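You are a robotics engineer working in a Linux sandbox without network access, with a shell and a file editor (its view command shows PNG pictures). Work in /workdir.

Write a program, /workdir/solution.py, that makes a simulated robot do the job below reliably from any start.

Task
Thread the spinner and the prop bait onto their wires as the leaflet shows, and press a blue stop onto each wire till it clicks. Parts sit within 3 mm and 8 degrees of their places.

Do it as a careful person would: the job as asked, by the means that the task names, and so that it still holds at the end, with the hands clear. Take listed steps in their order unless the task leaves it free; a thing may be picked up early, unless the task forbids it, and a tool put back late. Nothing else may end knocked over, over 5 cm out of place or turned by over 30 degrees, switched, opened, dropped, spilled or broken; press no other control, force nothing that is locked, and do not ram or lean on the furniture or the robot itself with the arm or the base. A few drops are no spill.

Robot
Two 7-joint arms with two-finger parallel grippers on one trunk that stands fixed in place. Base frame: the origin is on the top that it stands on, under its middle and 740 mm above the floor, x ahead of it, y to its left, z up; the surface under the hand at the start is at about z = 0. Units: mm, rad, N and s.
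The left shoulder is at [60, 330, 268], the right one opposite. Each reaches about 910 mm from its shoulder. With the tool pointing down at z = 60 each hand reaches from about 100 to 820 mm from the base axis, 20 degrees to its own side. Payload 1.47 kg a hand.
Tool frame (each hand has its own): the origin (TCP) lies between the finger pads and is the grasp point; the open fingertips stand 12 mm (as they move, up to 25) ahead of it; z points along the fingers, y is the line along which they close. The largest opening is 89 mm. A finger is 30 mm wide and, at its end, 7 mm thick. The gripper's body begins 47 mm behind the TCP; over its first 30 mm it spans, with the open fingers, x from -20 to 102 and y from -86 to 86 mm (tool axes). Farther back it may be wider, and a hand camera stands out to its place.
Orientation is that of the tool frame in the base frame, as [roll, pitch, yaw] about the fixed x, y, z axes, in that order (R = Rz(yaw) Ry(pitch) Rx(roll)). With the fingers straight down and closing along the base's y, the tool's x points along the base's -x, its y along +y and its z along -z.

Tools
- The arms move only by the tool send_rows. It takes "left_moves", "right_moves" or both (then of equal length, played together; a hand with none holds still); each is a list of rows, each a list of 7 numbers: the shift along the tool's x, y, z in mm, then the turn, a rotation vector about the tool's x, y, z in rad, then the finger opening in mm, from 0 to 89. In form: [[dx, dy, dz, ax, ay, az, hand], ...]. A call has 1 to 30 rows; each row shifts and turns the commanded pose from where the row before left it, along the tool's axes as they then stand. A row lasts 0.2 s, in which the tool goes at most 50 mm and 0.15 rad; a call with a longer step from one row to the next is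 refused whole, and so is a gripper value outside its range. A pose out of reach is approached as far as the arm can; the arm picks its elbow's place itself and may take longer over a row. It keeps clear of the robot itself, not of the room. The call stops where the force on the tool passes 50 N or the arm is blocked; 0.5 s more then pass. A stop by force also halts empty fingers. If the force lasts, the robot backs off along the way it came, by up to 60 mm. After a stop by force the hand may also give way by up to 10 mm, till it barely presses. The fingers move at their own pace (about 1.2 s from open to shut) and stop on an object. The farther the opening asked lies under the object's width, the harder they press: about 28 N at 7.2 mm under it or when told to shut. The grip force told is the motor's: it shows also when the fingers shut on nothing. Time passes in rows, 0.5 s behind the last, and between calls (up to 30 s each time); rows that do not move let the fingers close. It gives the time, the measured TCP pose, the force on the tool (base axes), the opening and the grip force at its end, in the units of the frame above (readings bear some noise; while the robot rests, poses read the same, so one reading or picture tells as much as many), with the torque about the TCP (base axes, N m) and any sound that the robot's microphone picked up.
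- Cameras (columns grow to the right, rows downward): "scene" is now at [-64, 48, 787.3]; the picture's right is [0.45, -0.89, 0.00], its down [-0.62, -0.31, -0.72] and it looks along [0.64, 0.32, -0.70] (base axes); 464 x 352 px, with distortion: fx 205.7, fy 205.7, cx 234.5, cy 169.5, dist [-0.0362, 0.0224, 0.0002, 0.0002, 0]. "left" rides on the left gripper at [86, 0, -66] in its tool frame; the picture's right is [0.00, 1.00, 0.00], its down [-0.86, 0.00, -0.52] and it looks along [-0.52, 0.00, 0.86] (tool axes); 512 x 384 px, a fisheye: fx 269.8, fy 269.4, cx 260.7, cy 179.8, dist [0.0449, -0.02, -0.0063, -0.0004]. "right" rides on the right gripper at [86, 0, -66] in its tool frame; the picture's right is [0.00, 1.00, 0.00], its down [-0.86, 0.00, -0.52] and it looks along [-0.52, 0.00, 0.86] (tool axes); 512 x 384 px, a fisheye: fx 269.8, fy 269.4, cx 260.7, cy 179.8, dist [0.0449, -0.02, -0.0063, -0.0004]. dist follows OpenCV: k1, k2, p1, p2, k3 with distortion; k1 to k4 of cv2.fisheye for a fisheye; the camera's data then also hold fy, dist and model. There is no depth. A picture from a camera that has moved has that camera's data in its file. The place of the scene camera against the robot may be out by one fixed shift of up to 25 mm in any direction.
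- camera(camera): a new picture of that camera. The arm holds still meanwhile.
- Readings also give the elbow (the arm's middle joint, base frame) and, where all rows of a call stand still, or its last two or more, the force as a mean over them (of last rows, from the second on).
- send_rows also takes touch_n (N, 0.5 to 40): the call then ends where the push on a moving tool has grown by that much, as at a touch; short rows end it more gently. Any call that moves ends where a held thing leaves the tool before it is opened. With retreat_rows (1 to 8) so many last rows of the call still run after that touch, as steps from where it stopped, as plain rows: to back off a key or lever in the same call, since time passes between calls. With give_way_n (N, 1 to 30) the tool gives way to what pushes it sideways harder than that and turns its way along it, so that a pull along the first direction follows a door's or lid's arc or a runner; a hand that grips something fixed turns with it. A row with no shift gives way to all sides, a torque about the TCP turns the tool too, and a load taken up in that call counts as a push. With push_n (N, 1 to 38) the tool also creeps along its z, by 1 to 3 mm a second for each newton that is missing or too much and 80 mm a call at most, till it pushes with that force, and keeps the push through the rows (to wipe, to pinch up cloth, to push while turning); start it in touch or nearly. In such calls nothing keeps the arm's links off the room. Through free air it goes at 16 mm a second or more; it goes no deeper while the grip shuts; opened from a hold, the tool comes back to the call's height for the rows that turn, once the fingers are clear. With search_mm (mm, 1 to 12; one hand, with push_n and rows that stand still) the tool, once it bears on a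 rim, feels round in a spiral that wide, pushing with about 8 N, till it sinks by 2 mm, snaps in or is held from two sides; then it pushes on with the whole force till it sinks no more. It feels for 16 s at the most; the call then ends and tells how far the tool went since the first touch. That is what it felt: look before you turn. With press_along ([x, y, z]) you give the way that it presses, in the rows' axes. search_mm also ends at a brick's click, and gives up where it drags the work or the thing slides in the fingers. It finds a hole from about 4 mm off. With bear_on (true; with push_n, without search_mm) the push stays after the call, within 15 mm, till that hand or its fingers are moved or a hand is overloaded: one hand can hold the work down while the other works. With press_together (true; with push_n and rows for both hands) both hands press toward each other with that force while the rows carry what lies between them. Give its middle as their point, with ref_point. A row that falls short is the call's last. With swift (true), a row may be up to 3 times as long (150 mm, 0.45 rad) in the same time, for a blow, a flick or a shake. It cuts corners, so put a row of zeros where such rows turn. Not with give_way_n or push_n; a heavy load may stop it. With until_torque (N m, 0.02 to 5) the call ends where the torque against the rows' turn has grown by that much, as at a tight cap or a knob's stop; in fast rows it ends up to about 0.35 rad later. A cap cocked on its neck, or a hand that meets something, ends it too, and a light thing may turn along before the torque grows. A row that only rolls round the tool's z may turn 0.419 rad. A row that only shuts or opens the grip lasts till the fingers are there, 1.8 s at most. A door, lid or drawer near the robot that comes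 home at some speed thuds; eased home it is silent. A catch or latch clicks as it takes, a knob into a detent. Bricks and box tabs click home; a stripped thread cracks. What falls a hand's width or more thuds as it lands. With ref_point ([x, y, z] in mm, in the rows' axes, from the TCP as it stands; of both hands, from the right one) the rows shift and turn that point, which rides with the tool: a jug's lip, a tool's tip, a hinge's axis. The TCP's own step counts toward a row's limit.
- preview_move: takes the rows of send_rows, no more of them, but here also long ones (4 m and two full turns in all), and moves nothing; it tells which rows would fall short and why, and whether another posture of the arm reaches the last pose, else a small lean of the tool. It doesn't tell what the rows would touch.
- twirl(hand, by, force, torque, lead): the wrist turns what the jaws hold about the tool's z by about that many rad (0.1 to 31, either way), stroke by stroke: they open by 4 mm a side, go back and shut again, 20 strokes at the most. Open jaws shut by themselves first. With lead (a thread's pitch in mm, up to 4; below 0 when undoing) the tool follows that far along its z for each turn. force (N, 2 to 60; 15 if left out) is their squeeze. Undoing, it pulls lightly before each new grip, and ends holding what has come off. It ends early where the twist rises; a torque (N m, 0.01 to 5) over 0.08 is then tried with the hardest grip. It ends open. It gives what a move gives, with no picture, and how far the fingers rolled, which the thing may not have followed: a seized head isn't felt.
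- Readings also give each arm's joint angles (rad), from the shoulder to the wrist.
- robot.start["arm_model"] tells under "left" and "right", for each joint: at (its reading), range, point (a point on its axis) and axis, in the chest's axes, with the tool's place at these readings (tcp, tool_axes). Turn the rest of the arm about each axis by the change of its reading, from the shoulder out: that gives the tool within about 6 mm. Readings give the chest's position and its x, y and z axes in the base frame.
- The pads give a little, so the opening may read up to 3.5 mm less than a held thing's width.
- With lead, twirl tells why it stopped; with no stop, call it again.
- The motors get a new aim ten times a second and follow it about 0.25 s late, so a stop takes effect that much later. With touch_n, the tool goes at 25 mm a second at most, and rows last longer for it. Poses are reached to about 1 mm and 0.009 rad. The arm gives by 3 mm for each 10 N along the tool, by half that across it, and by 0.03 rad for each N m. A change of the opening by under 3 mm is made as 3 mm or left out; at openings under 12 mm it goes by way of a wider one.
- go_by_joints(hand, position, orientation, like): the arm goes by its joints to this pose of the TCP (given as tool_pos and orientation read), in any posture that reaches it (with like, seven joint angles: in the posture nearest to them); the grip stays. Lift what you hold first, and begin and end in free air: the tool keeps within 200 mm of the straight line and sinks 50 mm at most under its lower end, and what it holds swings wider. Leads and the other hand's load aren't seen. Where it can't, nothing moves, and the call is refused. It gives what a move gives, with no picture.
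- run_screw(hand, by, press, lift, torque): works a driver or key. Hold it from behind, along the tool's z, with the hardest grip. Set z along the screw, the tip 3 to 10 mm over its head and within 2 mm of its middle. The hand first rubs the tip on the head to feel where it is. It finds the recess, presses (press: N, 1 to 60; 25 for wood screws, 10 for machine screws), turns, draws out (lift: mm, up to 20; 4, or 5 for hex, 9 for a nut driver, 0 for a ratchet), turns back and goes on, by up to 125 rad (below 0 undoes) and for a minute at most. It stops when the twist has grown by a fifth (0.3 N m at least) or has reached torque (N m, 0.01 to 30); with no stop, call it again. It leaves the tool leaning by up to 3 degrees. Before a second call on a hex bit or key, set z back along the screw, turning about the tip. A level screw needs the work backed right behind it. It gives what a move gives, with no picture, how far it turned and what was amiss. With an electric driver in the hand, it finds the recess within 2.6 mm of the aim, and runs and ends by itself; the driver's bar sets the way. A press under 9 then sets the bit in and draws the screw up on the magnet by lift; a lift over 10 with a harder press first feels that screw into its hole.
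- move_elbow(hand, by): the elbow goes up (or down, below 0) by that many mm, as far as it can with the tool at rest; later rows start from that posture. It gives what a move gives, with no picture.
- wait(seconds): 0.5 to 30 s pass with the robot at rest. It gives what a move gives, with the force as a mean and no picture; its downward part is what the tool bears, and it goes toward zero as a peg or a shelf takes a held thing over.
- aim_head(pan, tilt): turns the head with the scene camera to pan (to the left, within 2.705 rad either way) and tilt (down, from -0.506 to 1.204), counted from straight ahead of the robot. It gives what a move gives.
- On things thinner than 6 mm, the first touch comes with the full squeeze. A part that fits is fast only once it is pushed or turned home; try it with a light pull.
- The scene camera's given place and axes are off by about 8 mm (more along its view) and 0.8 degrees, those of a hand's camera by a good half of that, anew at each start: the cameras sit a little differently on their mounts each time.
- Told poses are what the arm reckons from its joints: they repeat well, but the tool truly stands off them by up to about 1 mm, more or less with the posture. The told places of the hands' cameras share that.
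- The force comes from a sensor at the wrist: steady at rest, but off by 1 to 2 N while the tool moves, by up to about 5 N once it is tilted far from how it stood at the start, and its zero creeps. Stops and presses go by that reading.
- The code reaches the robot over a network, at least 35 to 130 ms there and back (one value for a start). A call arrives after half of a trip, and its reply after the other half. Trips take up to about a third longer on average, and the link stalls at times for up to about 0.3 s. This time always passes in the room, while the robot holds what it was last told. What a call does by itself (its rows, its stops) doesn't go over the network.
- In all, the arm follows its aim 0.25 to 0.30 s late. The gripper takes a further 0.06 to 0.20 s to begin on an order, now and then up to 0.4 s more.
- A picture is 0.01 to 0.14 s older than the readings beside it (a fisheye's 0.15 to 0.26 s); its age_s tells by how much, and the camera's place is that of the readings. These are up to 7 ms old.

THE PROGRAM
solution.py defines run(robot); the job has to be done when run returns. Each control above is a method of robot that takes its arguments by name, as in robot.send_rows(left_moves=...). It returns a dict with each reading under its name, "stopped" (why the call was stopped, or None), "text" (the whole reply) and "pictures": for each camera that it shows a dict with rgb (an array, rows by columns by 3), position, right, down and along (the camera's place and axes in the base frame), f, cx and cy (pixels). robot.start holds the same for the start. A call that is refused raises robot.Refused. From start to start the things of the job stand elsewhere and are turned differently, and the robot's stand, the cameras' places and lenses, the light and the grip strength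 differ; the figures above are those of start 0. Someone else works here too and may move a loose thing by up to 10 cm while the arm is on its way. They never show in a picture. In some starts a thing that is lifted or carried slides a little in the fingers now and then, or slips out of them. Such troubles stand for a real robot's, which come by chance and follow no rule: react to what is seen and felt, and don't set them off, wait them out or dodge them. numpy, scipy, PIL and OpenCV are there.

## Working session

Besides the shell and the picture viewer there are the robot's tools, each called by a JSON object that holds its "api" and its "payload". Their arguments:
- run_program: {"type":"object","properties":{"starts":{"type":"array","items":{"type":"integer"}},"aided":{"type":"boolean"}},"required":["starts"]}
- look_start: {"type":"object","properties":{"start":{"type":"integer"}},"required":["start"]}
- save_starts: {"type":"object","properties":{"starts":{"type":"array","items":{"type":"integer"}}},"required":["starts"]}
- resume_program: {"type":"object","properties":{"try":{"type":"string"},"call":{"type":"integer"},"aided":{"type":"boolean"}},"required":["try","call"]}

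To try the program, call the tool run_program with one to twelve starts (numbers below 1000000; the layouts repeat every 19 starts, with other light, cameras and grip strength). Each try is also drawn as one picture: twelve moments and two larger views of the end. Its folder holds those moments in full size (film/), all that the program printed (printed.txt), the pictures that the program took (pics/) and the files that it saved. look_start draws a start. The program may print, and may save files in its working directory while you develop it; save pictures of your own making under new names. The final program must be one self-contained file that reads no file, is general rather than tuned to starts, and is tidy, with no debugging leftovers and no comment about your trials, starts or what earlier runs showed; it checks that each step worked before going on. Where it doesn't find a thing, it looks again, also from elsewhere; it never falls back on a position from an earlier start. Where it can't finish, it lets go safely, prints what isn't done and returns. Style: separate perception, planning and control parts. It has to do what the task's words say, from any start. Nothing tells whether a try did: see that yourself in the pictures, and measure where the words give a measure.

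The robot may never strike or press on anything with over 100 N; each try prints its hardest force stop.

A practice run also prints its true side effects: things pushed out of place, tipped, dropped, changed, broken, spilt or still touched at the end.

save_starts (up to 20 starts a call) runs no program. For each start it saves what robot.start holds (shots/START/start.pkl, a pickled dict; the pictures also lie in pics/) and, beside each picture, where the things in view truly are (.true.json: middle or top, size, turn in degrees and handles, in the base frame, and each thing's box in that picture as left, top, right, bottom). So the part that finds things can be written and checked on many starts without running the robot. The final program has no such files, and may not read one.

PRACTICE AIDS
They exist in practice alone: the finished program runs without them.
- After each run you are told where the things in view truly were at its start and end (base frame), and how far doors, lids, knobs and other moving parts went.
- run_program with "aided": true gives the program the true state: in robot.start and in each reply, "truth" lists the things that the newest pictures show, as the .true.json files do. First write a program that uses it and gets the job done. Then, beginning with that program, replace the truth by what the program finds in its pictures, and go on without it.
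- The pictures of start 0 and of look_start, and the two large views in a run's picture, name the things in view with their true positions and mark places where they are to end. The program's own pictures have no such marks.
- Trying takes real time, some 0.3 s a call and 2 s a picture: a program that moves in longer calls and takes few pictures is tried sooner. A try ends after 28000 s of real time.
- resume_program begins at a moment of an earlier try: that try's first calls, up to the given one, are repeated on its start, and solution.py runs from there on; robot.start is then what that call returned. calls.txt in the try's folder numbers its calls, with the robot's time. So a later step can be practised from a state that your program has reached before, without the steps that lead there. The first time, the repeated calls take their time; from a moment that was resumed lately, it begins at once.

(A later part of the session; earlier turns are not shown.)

```bash
cd /workdir; cat src/d_zfixtures.py src/e_view.py
```

```text
def grid_points(xs, ys, zs):
    return np.stack(np.meshgrid(xs, ys, zs), -1).reshape(-1, 3).astype(float)


def slab_points(half_length, half_width, top, cell=2.5):
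    return grid_points(np.linspace(-half_length, half_length, int(2 * half_length / cell) + 1),
                       np.linspace(-half_width, half_width, int(2 * half_width / cell) + 1), [top])


@dataclass(frozen=True)
class Wire:
    name: str
    offset: float       # along the holder
    tip: float


SPINNER, PROP_BAIT = WIRES = Wire("spinner", -50, 162), Wire("prop bait", 50, 176)
STEPS = ((PROPELLER, PROP_BAIT), (SKIRT, SPINNER), (WHITE_BEAD, PROP_BAIT), (BULLET, SPINNER), (BODY, PROP_BAIT),
         (RED_BEAD, SPINNER), (RED_BEAD, PROP_BAIT), (BLADE, SPINNER), (HEAD, PROP_BAIT), (WHITE_BEAD, SPINNER),
         (PROPELLER, PROP_BAIT), (STOP, SPINNER), (STOP, PROP_BAIT))
STOP_DEPTH = 7.0        # how far a stop reaches down over its wire's tip


@dataclass(frozen=True)
class Holder:
    """The wires' plate. Its x runs from the spinner's wire to the prop bait's; the labels lie toward -y."""
    pose: Pose
    HALF = (90.0, 40.0)
    TOP = 14.0
    SEAT = 40.0

    @property
    def yaw(self):
        return azimuth_of(self.pose.R[:, 0])

    def on_wire(self, wire, z):
        return self.pose.apply([wire.offset, 0.0, 0.0]) + np.multiply.outer(z, UP)

    def covers(self, places, margin=0.0):
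        return (np.abs(self.pose.local(places)[..., :2]) < np.add(self.HALF, margin)).all(-1)

    def plate(self, margin, z=TOP):
        """The corners of the plate's outline at this height."""
        corners = np.array([(1, 1), (-1, 1), (-1, -1), (1, -1)]) * np.add(self.HALF, margin)
        return self.pose.apply(np.column_stack([corners, np.full(4, z)]))

    @property
    def fittings(self):
        """Convex shapes round the clamps, the wires and the labels."""
        shapes = (grid_points((-13, 13), (-11, 11), (self.TOP, 31)), lathe((30, 6.5), (self.SEAT + 1, 6.5)),
                  grid_points((-22, 22), (-33, -24), [self.TOP]))
        return [self.pose.apply(shape + [wire.offset, 0, 0]) for wire in WIRES for shape in shapes]

    def wire_points(self, wire):
        return self.on_wire(wire, np.arange(self.SEAT - 10, wire.tip + 1, 2.0))

    @property
    def points(self):
        clamps = [slab_points(13, 10, z) + [wire.offset, 0, 0] for wire in WIRES for z in (22, 30)]
        return self.pose.apply(np.vstack([slab_points(*self.HALF, self.TOP)] + clamps))


@dataclass(frozen=True)
class Board:
    """A parts board, x along its length. Each pin is listed as x, y and the greatest height of its boss."""
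    pose: Pose
    pins: tuple
    HALF = (125.0, 62.5)
    TOP = 12.0
    PIN_LENGTH = 8.0
    PATTERNS = (((-95, 30, 5), (-95, -30, 5), (-33, 12, 22), (30.5, 30, 5), (30.5, -30, 5), (94, 30, 5), (94, -30, 5)),
                ((-95, 30, 5), (-95, -30, 5), (93, 30, 5), (93, -30, 5), (-29, 0, 8), (32, 0, 8)))

    def covers(self, places, margin=0.0):
        return (np.abs(self.pose.local(places)[..., :2]) < np.add(self.HALF, margin)).all(-1)

    def pin_places(self, z):
        return self.pose.apply(np.array([(x, y, z) for x, y, _ in self.pins], float))

    def bosses_under(self, place):
        """The heights of the bosses within a part's reach of this place."""
        near = np.linalg.norm(self.pin_places(0)[:, :2] - place[:2], axis=1) < 6
        return [boss for (_, _, boss), is_near in zip(self.pins, near) if is_near]

    @property
    def points(self):
        pins = [lathe(*[(self.TOP + z, 4.0 if z <= boss else 0.8) for z in np.arange(1, boss + self.PIN_LENGTH + 1, 2)],
                      around=8) + [x, y, 0] for x, y, boss in self.pins]
        return self.pose.apply(np.vstack([slab_points(*self.HALF, self.TOP)] + pins))


@dataclass(frozen=True)
class OtherBoard:
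    """A board of another job, full of brass spacers that could pass for parts of this one."""
    pose: Pose
    HALF = (114.0, 51.0)

    def covers(self, places):
        return (np.abs(self.pose.local(places)[..., :2]) < self.HALF).all(-1)

    @property
    def points(self):
        x, y = self.HALF
        return self.pose.apply(np.vstack([slab_points(x, y, Board.TOP)] + [
            slab_points(x - 12, y - 14, z, 5.0) for z in (28, 45, 62)]))


@dataclass(frozen=True)
class Leaflet:
    """The standing leaflet. The origin is the middle of its front edge, and y leads in under it."""
    pose: Pose
    HALF_WIDTH = 210.0
    DEPTH = 195.0
    RIDGE = (141.0, 265.0)

    @property
    def faces(self):
        w, (depth, height) = self.HALF_WIDTH + 4, self.RIDGE
        slopes = [[(-w, y, 0), (w, y, 0), (w, depth, height), (-w, depth, height)] for y in (-3, self.DEPTH)]
        return [self.pose.apply(np.array(corners, float)) for corners in slopes + [
            [(-w, -3, 0), (w, -3, 0), (w, self.DEPTH, 0), (-w, self.DEPTH, 0)]]]

    @property
    def points(self):
        x, share, _ = grid_points(np.arange(-self.HALF_WIDTH, self.HALF_WIDTH + 1, 4), np.linspace(0, 1, 76), [0]).T
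        return self.pose.apply(np.column_stack([x, share * self.RIDGE[0], share * self.RIDGE[1]]))


@dataclass
class Scene:
    """All that is known to be on the bench."""
    holder: Holder
    boards: list
    other_board: OtherBoard
    leaflet: Leaflet
    clutter: np.ndarray                             # points on things that have no part in the job
    footprints: np.ndarray = None
    loose: list = field(default_factory=list)       # parts that wait to be threaded
    decoys: list = field(default_factory=list)      # what passed for parts from afar, but not from close by
    stacks: dict = field(default_factory=lambda: {wire: [] for wire in WIRES})      # parts in the holder's frame

    def ground(self, places):
        return np.max([top.TOP * top.covers(places) for top in self.boards + [self.holder]], 0)

    def wall_room(self, places):
        """How far places lie in front of the leaflet's back, behind which the bench ends at a wall."""
        return Leaflet.DEPTH - self.leaflet.pose.local(places)[:, 1] if self.leaflet else np.full(len(places), np.inf)

    def may_hold_parts(self, place):
        """Not so on the other job's board or beyond it."""
        if self.other_board is None:
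            return True
        other = self.other_board.pose.p
        return not self.other_board.covers(place) and (place - other) @ unit(other - self.holder.pose.p) < 60

    def stack_top(self, wire):
        return Holder.SEAT + sum(part.kind.height for part in self.stacks[wire])

    def seat(self, kind, wire):
        """The height at which the foot of the wire's next part comes to rest."""
        return wire.tip - STOP_DEPTH if kind is STOP else self.stack_top(wire)

    def caught_on(self, part):
        """The wire on which a part hangs, short of its seat; or None."""
        return next((wire for wire in WIRES if part.pose.p[2] > self.stack_top(wire) + 5
                     and cKDTree(part.skin).query(self.holder.wire_points(wire))[0].min() < 3), None)

    def seated(self, kind, wire, yaw):
        return Part(kind, Pose(self.holder.on_wire(wire, self.seat(kind, wire)), turn(UP * yaw)))

    def stack(self, wire, part):
        self.stacks[wire].append(replace(part, pose=self.holder.pose.inverse() @ part.pose))

    def mark_out(self):
        """Notes where the job's things stand, for there the bench is sure to be."""
        self.footprints = np.vstack([thing.points for thing in self.boards + [self.holder]]
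                                    + [part.skin for part in self.loose])

    def well_on_bench(self, places):
        middle = (self.footprints.min(0) + self.footprints.max(0)) / 2
        return Delaunay((middle + 0.85 * (self.footprints - middle))[:, :2]).find_simplex(places[:, :2]) >= 0

    def threaded(self, wires=WIRES):
        return [replace(part, pose=self.holder.pose @ part.pose) for wire in wires for part in self.stacks[wire]]

    def obstacles(self, but=None):
        """Points on everything but one part."""
        things = [self.holder, self.leaflet, self.other_board] + self.boards
        points = [thing.points for thing in things if thing] + [self.clutter]
        points += [self.holder.wire_points(wire) for wire in WIRES]
        points += [part.skin for part in self.loose if part is not but]
        points += [self.holder.pose.apply(part.skin) for wire in WIRES for part in self.stacks[wire] if part is not but]
        return np.vstack(points)


# ======================================================================================
# Perception
# ======================================================================================

WOOD = np.array([1.24, 1.0, 0.73])
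WOOD_CHROMA = np.array([0.075, 0.082])
# For each colour: its hue about the wood's chroma, the hue's tolerance, and how far from the wood it lies.
COLOURS = {"red": (-0.27, 0.28, 0.24), "orange": (0.27, 0.28, 0.17), "brass": (1.40, 0.95, 0.085),
           "yellow": (1.62, 0.40, 0.14), "green": (2.50, 0.45, 0.16), "blue": (-2.05, 0.45, 0.26),
           "plain": (-2.32, 0.60, 0.075)}


def ramp(x, zero, one):
    return np.clip((x - zero) / (one - zero), 0, 1)


def sample(image, pixels):
    """Bilinear samples at (..., 2) pixels; zero outside the picture."""
    flat = np.asarray(pixels, np.float32).reshape(-1, 2)
    grid = np.resize(flat, (len(flat) // 512 + 1, 512, 2))
    values = cv2.remap(image, grid, None, cv2.INTER_LINEAR)
    return values.reshape((-1,) + image.shape[2:])[:len(flat)].reshape(np.shape(pixels)[:-1] + image.shape[2:])


def disc(diameter):
    size = int(diameter) // 2 * 2 + 1
    return cv2.getStructuringElement(cv2.MORPH_ELLIPSE, (size, size))


@dataclass
class Eye:
    """The hand's camera: its seat in the tool frame, and the gains that undo its colour cast."""
    mount: Pose = CAMERA_MOUNT
    gains: np.ndarray = field(default_factory=lambda: np.ones(3))

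    def balance(self, views):
        """Sets the gains so that the bench, which fills the warmer half of the pictures, takes the colour WOOD."""
        pixels = np.vstack([view.raw[20:200:4, 60:-60:4].reshape(-1, 3) for view in views]).astype(float)
        pixels = pixels[pixels[:, 1] > 30]
        cast = np.log(pixels[:, [0, 2]].clip(1) / pixels[:, 1:2])
        warmth = cast[:, 0] - cast[:, 1]
        mode = np.median(cast[warmth > np.median(warmth)], 0)
        for _ in range(4):
            mode = np.median(cast[np.linalg.norm(cast - mode, axis=1) < 0.12], 0)
        self.gains = WOOD / np.exp([mode[0], 0, mode[1]])


class View:
    """One picture of the hand's camera, with the maps that are worked out from it."""

    def __init__(self, picture, tool, opening, eye):
        self.picture = picture
        self.raw = np.asarray(picture["rgb"])
        self.lens = Lens(np.array([picture["f"], picture["fy"]]), np.array([picture["cx"], picture["cy"]]),
                         np.array(picture["dist"]))
        self.tool = tool
        self.opening = opening
        self.eye = eye
        self._members = {}

    def afresh(self):
        """The same view without the maps that were worked out before the camera was known."""
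        return View(self.picture, self.tool, self.opening, self.eye)

    @property
    def camera(self):
        return self.tool @ self.eye.mount

    def project(self, points):
        return self.lens.project(self.camera.local(points))

    def rays(self, pixels):
        return self.lens.rays(pixels) @ self.camera.R.T

    def on_level(self, pixels, z):
        """Where the rays of these pixels meet the level z."""
        rays, origin = self.rays(pixels), self.camera.p
        return origin + rays * ((z - origin[2]) / np.minimum(rays[..., 2], -0.05))[..., None]

    def scale(self, point):
        """Pixels to a mm at this point."""
        return float(self.lens.focal[0] / norm(point - self.camera.p))

    def sees(self, points):
        return sample(self.clear, self.project(points)) > 0.9

    def shadow(self, faces):
        """1 on the pixels that show any of these flat faces, each given by its corners."""
        mask = np.zeros(self.raw.shape[:2], np.float32)
        for corners in faces:
            rim = np.vstack([np.linspace(a, b, 24) for a, b in zip(corners, np.roll(corners, -1, 0))])
            cv2.fillPoly(mask, [np.round(self.project(rim) * 8).astype(np.int32)], 1, shift=3)
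        return mask

    def outline_mask(self, shapes):
        """1 on the pixels within the convex outline of any of these sets of points."""
        mask = np.zeros(self.raw.shape[:2], np.float32)
        for points in shapes:
            cv2.fillConvexPoly(mask, cv2.convexHull(np.round(self.project(points) * 8).astype(np.int32)), 1, shift=3)
        return mask

    @cached_property
    def clear(self):
        """1 where the picture shows the room, 0 on the hand and in the lens's dark corners."""
        boxes = np.concatenate([finger_boxes(self.opening), PALM_BOXES[:1]])
        mask = 1 - self.outline_mask(self.tool.apply(box_corners(boxes)))
        rows, columns = np.indices(mask.shape)
        mask[np.hypot(columns - self.lens.centre[0], rows - self.lens.centre[1]) > 1.04 * self.lens.focal[0]] = 0
        return cv2.erode(mask, disc(3), borderValue=0)

    @cached_property
    def rgb(self):
        return cv2.GaussianBlur(self.raw.astype(np.float32), (0, 0), 0.6) * self.eye.gains.astype(np.float32)

    @cached_property
    def root_rgb(self):
        """In this, an edge in the shade counts about as much as one in the light."""
        return np.sqrt(self.rgb)

    @cached_property
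    def grey(self):
        return self.rgb.mean(2)

    @cached_property
    def light(self):
        return np.log(self.grey + 8)

    @cached_property
    def ink(self):
        """Thin dark marks."""
        return ramp(cv2.morphologyEx(self.light, cv2.MORPH_BLACKHAT, disc(7)), 0.08, 0.4)

    @cached_property
    def warmth(self):
        """Red less blue: high on wood, nil on grey things however bright."""
        return self.rgb[..., 0] - self.rgb[..., 2]

    @cached_property
    def chroma(self):
        return -np.diff(self.rgb, axis=2) / (self.rgb.sum(2, keepdims=True) + 12)

    @cached_property
    def glints(self):
        """The patches that outshine their surroundings, numbered."""
        around = cv2.medianBlur(self.grey.clip(0, 255).astype(np.uint8), 61) + 8.0
        bright = (self.grey > 1.35 * around) | (self.raw[..., 1] > 225)
        return cv2.connectedComponents(bright.astype(np.uint8))[1].astype(np.float32)

    def _with_glints(self, share):
        """Adds the glints that the colour runs round."""
        rims = cv2.dilate(self.glints, disc(7)).astype(int) * (self.glints == 0)
        ringed = np.bincount(rims.ravel(), share.ravel(), int(self.glints.max()) + 1) > 0.3 * np.bincount(
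            rims.ravel(), None, int(self.glints.max()) + 1)
        ringed[0] = False
        return cv2.morphologyEx(np.maximum(share, ringed[self.glints.astype(int)]), cv2.MORPH_CLOSE, disc(5))

    def against(self, ground):
        """This view with, where the mask marks a grey ground, only that counted as plain which stands out from it."""
        blur, weights = 9 * self.lens.focal[0] / self.camera.p[2], ground * self.clear
        for _ in range(4):
            sheen = cv2.GaussianBlur(weights * self.light, (0, 0), blur) / (cv2.GaussianBlur(weights, (0, 0), blur) + 1e-6)
            odd = ramp(np.abs(self.light - sheen), 0.06, 0.16)
            weights = ground * self.clear * (1.01 - odd)
        other = copy.copy(self)
        other._members = {"plain": np.where(ground > 0, odd, self.member("plain")).astype(np.float32)}
        return other

    def member(self, colour):
        """For each pixel, the share that has this colour."""
        if colour not in self._members:
            hue, tolerance, full = COLOURS[colour]
            offset = self.chroma - WOOD_CHROMA
            size = np.linalg.norm(offset, axis=2)
            off_hue = np.abs(wrap(np.arctan2(offset[..., 1], offset[..., 0]) - hue))
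            share = ramp(size, 0.25 * full, full) * ramp(off_hue, 1.25 * tolerance, 0.75 * tolerance)
            if colour == "plain":
                share *= ramp(size, 0.2, 0.15)
            if colour == "blue":
                share *= ramp(size, 0.12, 0.16)
            share = share.astype(np.float32)
            if colour in ("brass", "yellow", "green"):
                share = cv2.morphologyEx(self._with_glints(share), cv2.MORPH_OPEN, disc(5))
            self._members[colour] = share.astype(np.float32)
        return self._members[colour]
```

```bash
cd /workdir; cat src/f_fit.py src/g_plan.py
```

```text
SWELL_DOUBT = 0.8      # pixels by which blur and light may swell or shrink an outline


def coverage(outline, pixels, blur, swell=0.0):
    """For each pixel, the share that the convex hull of the outline's points covers, swollen by so many pixels."""
    hull = cv2.convexHull(outline.astype(np.float32))[:, 0]
    if len(hull) < 3:
        return np.zeros(len(pixels), np.float32)
    sides = np.roll(hull, -1, 0) - hull
    normals = (sides[:, ::-1] * [1, -1] / np.maximum(np.hypot(*sides.T), 1e-6)[:, None]).astype(np.float32)
    outside = (normals @ pixels.T - (normals * hull).sum(1)[:, None]).max(0)
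    return 0.5 - 0.5 * np.tanh((outside - float(swell)) / blur)


class Patch:
    """The piece of a view round one part, to be compared with the part's outline in some pose."""

    MOUTH = lathe((0, 2.1), around=8)

    def __init__(self, view, kind, middle, hidden=None, margin=4.0):
        self.view, self.kind, self.camera = view, kind, view.camera
        self.scale = view.scale(middle)
        radius = (kind.radius + margin) * self.scale + 3
        step = 1 if radius < 36 else 2
        offsets = np.arange(-int(radius), int(radius) + 1, step)
        grid = np.stack(np.meshgrid(offsets, offsets), -1).reshape(-1, 2)
        grid = (grid[np.hypot(*grid.T) < radius] + np.round(view.project(middle))).astype(np.float32)
        shown = sample(view.clear if hidden is None else view.clear * (1 - hidden), grid) > 0.9
        self.pixels = grid[shown]
        self.colour = sample(view.member(kind.colour), self.pixels)
        self.plain = sample(view.member("plain"), self.pixels)
        self.weight = step / math.sqrt(0.09 * kind.radius * self.scale)
        self.blur = 0.6 + 0.3 * step

    @cached_property
    def spots(self):
        """Dark spots of a bore's size well inside the part's colour."""
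        light = np.log(self.view.rgb.max(2) + 8)
        darkness = cv2.morphologyEx(light, cv2.MORPH_BLACKHAT, disc(max(5, 6 * self.scale)))
        solid = cv2.morphologyEx(self.view.member(self.kind.colour), cv2.MORPH_CLOSE, disc(5 * self.scale))
        inner = cv2.erode(solid, disc(max(3, 3.5 * self.scale)))
        return sample(ramp(darkness, 0.06, 0.25) * inner, self.pixels)

    def _cover(self, seat, points, blur, swell=0.0):
        return coverage(self.view.lens.project(seat.apply(points)), self.pixels, blur, swell)

    def render(self, pose, blur, swell=0.0):
        """What the part covers in its own colour, and what its marks cover."""
        seat = self.camera.inverse() @ pose
        body = np.max([self._cover(seat, piece, blur, swell) for piece in self.kind.pieces], 0)
        marks = np.zeros_like(body)
        for mark in self.kind.marks:
            cover = self._cover(seat, mark, blur)
            facing = unit(seat.R @ (mark.mean(0) - self.kind.colour_centre)) @ -unit(seat.apply(mark.mean(0)))
            marks = np.maximum(marks, cover * (1 - body * ramp(facing, 0.1, -0.3)))
        return body * (1 - marks), marks

    def mouths(self, pose):
        seat = self.camera.inverse() @ pose
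        shown = np.zeros(len(self.pixels), np.float32)
        for end in self.kind.mouths:
            facing = ramp(-end * seat.R[:, 2] @ unit(seat.p), 0.3, 0.6)
            if facing > 0:
                shown += facing * self._cover(seat, self.MOUTH + UP * (self.kind.height / 2 + end * (
                    self.kind.height / 2 - 0.5)), 1.0)
        return shown

    def misfit(self, pose, blur=1.0, swell=0.0):
        body, marks = self.render(pose, self.blur * blur, swell)
        rows = [body - self.colour]
        if self.kind.marks:
            rows.append(0.7 * (marks - self.plain))
        if self.kind.mouths and self.scale > 0.95:
            rows.append(1.5 * (self.mouths(pose) - self.spots))
        return np.concatenate(rows) * self.weight

    def agreement(self, pose):
        """Pixels that both outline and picture give to the part, and pixels that either does."""
        body, marks = self.render(pose, self.blur)
        near = self.render(pose, 4.0)[0] > 0.12
        seen = np.minimum(self.colour * near, 1 - marks)
        return np.array([np.minimum(body, seen).sum(), np.maximum(body, seen).sum()]) * self.weight ** 2


def descend(residuals, size, steps, rounds):
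    """Damped Gauss-Newton from zero; gives the parameters and the sum of squares."""
    x = np.zeros(size)
    r = residuals(x)
    for _ in range(rounds):
        J = np.column_stack([(residuals(x + d) - r) / h for d, h in zip(np.diag(steps), steps)])
        step = -np.linalg.solve(J.T @ J + np.diag(1e-3 / steps ** 2), J.T @ r)
        for share in (1.6, 0.8, 0.25):
            trial = residuals(x + share * step)
            if trial @ trial < r @ r:
                break
        else:
            break
        x, r = x + share * step, trial
        if (np.abs(share * step) < 0.3 * steps).all():
            break
    return x, float(r @ r)


def refine(kind, patches, guess, shift_doubt, turn_doubt, axes=np.eye(3), rounds=6):
    """Fits a part's pose to the patches. The doubts say how far it may leave the guess along and about the axes."""
    middle = guess.apply(kind.middle)
    doubt = np.concatenate([shift_doubt, turn_doubt, [SWELL_DOUBT]])
    free = np.flatnonzero(doubt > 0)
    steps = np.repeat([0.15, 0.015, 0.15], [3, 3, 1])[free]

    def pose_of(x):
        change = np.zeros(7)
        change[free] = x
        R = turn(axes @ change[3:6]) @ guess.R
        return Pose(middle + axes @ change[:3] - R @ kind.middle, R)

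    x = np.zeros(len(free))
    for blur, count in ((2.0, 2), (1.0, rounds)):
        def residuals(dx):
            pose = pose_of(x + dx)
            misfits = [patch.misfit(pose, blur, (x + dx)[-1]) for patch in patches]
            return np.concatenate(misfits + [(x + dx) / doubt[free]])
        dx, cost = descend(residuals, len(free), steps, count)
        x = x + dx
    pose = pose_of(x)
    both, either = np.sum([patch.agreement(pose) for patch in patches], 0)
    return Part(kind, pose, float(both / max(either, 1e-6)), cost)


def resting_axes(kind):
    """The ways in which a part may rest on a level top, each as a list of axes at different turns."""
    def turns(R, period):
        yaws = np.arange(0, period - 0.01, math.pi / 8) if period else [0.0]
        return [turn(UP * yaw) @ R for yaw in yaws]

    ways = {"standing": turns(turn([0, kind.rest_tilts[0], 0]), kind.yaw_period),
            "lying": turns(turn([math.pi / 2, 0, 0]), math.pi if kind.either_way_up else 2 * math.pi)}
    if not kind.either_way_up:
        ways["inverted"] = turns(turn([math.pi, 0, 0]) @ turn([0, kind.rest_tilts[1], 0]), kind.yaw_period)
    return ways


def rough_misfit(patches, pose):
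    return sum(np.square(patch.misfit(pose, 1.5)).sum() for patch in patches)


def less_likely(fit):
    return replace(fit, cost=1.15 * fit.cost + 3)


def fit_resting(kind, patches, centre, rounds=6):
    """The best resting pose with the middle of the part's colour near the centre; many views also show if it leans."""
    fits = []
    for way, choices in resting_axes(kind).items():
        guesses = [Pose(centre - R @ kind.colour_centre, R) for R in choices]
        guesses.sort(key=lambda pose: rough_misfit(patches, pose))
        lying = way == "lying"
        lean = 0.2 if kind.winged else 0.03
        for guess in guesses[:2 if lying or kind.winged else 1]:
            doubt = (0.06, 0, 1.0) if lying and not kind.winged else (lean, lean, 1.0 if kind.yaw_period else 0)
            fit = refine(kind, patches, guess, (20, 20, 8), doubt, frame_along(UP, guess.R[:, 0]), rounds)
            fits.append(fit if way == "standing" else less_likely(fit))
    if len(patches) > 4 and not kind.winged:
        fits += [less_likely(fit_leaning(kind, patches, fit.pose)) for fit in fits]
    return min(fits, key=lambda fit: fit.cost)


def fit_leaning(kind, patches, guess):
    """The pose near the guess, at whatever tilt."""
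    return refine(kind, patches, guess, (20, 20, 20), (0.5, 0.5, 1.0 if kind.yaw_period else 0), guess.R, 10)


def fit_hanging(kind, patches, centre):
    """The pose of a part that hangs more or less upright round this point of a wire."""
    guesses = [Pose(centre - R @ kind.pieces[0].mean(0), R) for R in resting_axes(kind)["standing"]]
    return fit_leaning(kind, patches, min(guesses, key=lambda pose: rough_misfit(patches, pose)))


def edge_strength(view, pixels, normals, reach=1.2):
    """How sharply the picture changes across these pixels; zero where the hand hides them."""
    inner, outer = pixels - reach * normals, pixels + reach * normals
    step = np.linalg.norm(sample(view.root_rgb, outer) - sample(view.root_rgb, inner), axis=-1)
    return (np.sqrt(np.minimum(step, 5.0)) - 0.55) * (sample(view.clear, inner) * sample(view.clear, outer) > 0.8)


def rim_strength(kind, places, axes, views, reach=1.2, aside=0.0):
    """For many poses of a winged part, how much of an edge the views show at points of its rims and its hub's sides."""
    rims, along_rims = (lines @ axes.transpose(0, 2, 1) for lines in kind.rims)
    bores, total, count = axes[:, None, :, 2], 0.0, 0.1
    spine = bores * np.linspace(1.5, kind.height - 1.5, 5)[:, None]
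    directions = np.hstack([along_rims, np.repeat(bores, 2 * spine.shape[1], 1)])
    for view in views:
        across = HUB_RADIUS * unit(np.cross(bores, places[:, None] - view.camera.p))
        points = places[:, None] + np.hstack([rims, spine + across, spine - across])
        pixels = view.project(points)
        normals = unit(view.project(points + 0.2 * directions) - pixels)[..., ::-1] * [1, -1]
        strength = edge_strength(view, pixels + aside * normals, normals, reach)
        total, count = total + np.minimum(strength, 1.0), count + (strength != 0)
    return total / count


def fit_rims(kind, views, spot, ground):
    """The resting pose of a winged part that the edges round a spot bear out best, whatever its faces mirror."""
    chance = np.random.default_rng(0)

    def merit(places, axes, reach):
        above = places[:, 2] + (axes[:, 2] @ kind.outline.T).min(1) - ground
        return rim_strength(kind, places, axes, views, reach).mean(1) - 0.02 * np.maximum(0, -above - 1)

    axes = Rotation.from_quat(chance.normal(size=(6000, 4))).as_matrix()
    axes = axes[np.argsort(np.ptp(axes[:, 2] @ kind.outline.T, axis=1))[:1800]]
    anchors = np.array([piece.mean(0) for piece in kind.pieces] + [kind.colour_centre])
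    places = spot - (axes @ anchors[chance.integers(len(anchors), size=len(axes)), :, None])[..., 0]
    for keep, brood, spread, reach in ((60, 14, 2.5, 3.0), (30, 20, 1.8, 2.2), (14, 30, 1.2, 1.6), (8, 40, 0.8, 1.2),
                                       (4, 60, 0.5, 1.2), (2, 80, 0.3, 1.2), (1, 120, 0.2, 1.2)):
        best = np.argsort(-merit(places, axes, reach))[:keep]
        change = spread * chance.normal(size=(keep, brood, 6)) * [0.7, 0.7, 0.7, 0.08, 0.04, 0.04] * (np.arange(brood) > 0)[:, None]
        turned = axes[best, None] @ Rotation.from_rotvec(change[..., 3:].reshape(-1, 3)).as_matrix().reshape(keep, brood, 3, 3)
        places = (places[best, None] + change[..., :3] + (axes[best, None] - turned) @ kind.colour_centre).reshape(-1, 3)
        axes = turned.reshape(-1, 3, 3)
    best = merit(places, axes, 1.2).argmax()
    pose = Pose(places[best], axes[best])
    return Part(kind, pose, rim_match(kind, pose, views))


def rim_match(kind, pose, views):
    """High where edges run all along the rims, but not beside them, and the hub has the part's colour."""
    on, inside, outside = (rim_strength(kind, pose.p[None], pose.R[None], views, aside=aside)[0] for aside in (0, -4, 4))
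    hub = pose.apply(lathe((4, 2), (8, 2), around=4))
    colour = np.mean([sample(view.member(kind.colour), view.project(hub)) for view in views])
    weakest = np.percentile(np.convolve(on, np.ones(5) / 5, "valid"), 15)
    return kind.usual_match * float(np.mean(on - (inside + outside) / 2) + 0.5 * weakest + 0.45 * min(colour, 0.7) - 0.2)


def flat_pose(place, yaw):
    return Pose(np.array([place[0], place[1], 0.0]), turn(UP * yaw))


def rim_boxes(half_length, half_width, inner, outer):
    """Four boxes that frame a rectangle, from so far outside its edge to so far."""
    a, b = half_length, half_width
    return [(-a, a, b + inner, b + outer), (-a, a, -b - outer, -b - inner),
            (a + inner, a + outer, -b, b), (-a - outer, -a - inner, -b, b)]


class Plan:
    """The bench seen from straight above, put together from views, on a square grid."""

    def __init__(self, views, centre, half_size, cell):
        self.views, self.cell = views, cell
        ticks = np.arange(-half_size, half_size + cell / 2, cell)
        self.places = np.stack(np.meshgrid(ticks + centre[0], ticks + centre[1]), -1)

    def layer(self, image_of, z):
        """The mean, over the views that show it, of some map of theirs at the level z."""
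        points = np.dstack([self.places, np.full(self.places.shape[:2], z)])
        total, weight = 0.0, 1e-3
        for view in self.views:
            pixels = view.project(points)
            steepness = unit(view.camera.p - points)[..., 2]
            share = (sample(view.clear, pixels) > 0.9) * ramp(steepness, 0.45, 0.9)
            total, weight = total + share * sample(image_of(view).astype(np.float32), pixels), weight + share
        return (total / weight).astype(np.float32)

    def _stencil(self, terms, yaw):
        reach = max(math.hypot(max(abs(box[0]), abs(box[1])), max(abs(box[2]), abs(box[3])))
                    for _, boxes in terms for box in boxes)
        ticks = np.arange(-math.ceil(reach / self.cell), math.ceil(reach / self.cell) + 1) * self.cell
        x, y = np.moveaxis(np.stack(np.meshgrid(ticks, ticks), -1) @ turn(UP * yaw)[:2, :2], -1, 0)
        stencil = np.zeros(x.shape, np.float32)
        for weight, boxes in terms:
            inside = np.any([(x >= a) & (x < b) & (y >= c) & (y < d) for a, b, c, d in boxes], 0)
            stencil += weight * inside / inside.sum()
        return stencil

    def placements(self, pattern, yaws, count=1, apart=0.0):
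        """The best places of a pattern as (score, pose). It lists layers, each with weighted sets of boxes."""
        best, best_yaw = np.full(self.places.shape[:2], -np.inf), np.zeros(self.places.shape[:2])
        for yaw in yaws:
            score = sum(cv2.filter2D(layer, -1, self._stencil(terms, yaw), borderType=cv2.BORDER_CONSTANT)
                        for layer, terms in pattern)
            best_yaw[score > best] = yaw
            best = np.maximum(best, score)
        found = []
        for _ in range(count):
            cell = np.unravel_index(np.argmax(best), best.shape)
            pose = flat_pose(self.places[cell], best_yaw[cell])
            found.append((float(best[cell]), pose))
            local = np.abs((self.places - pose.p[:2]) @ pose.R[:2, :2])
            best[(local < apart).all(-1)] = -np.inf
        return found
```

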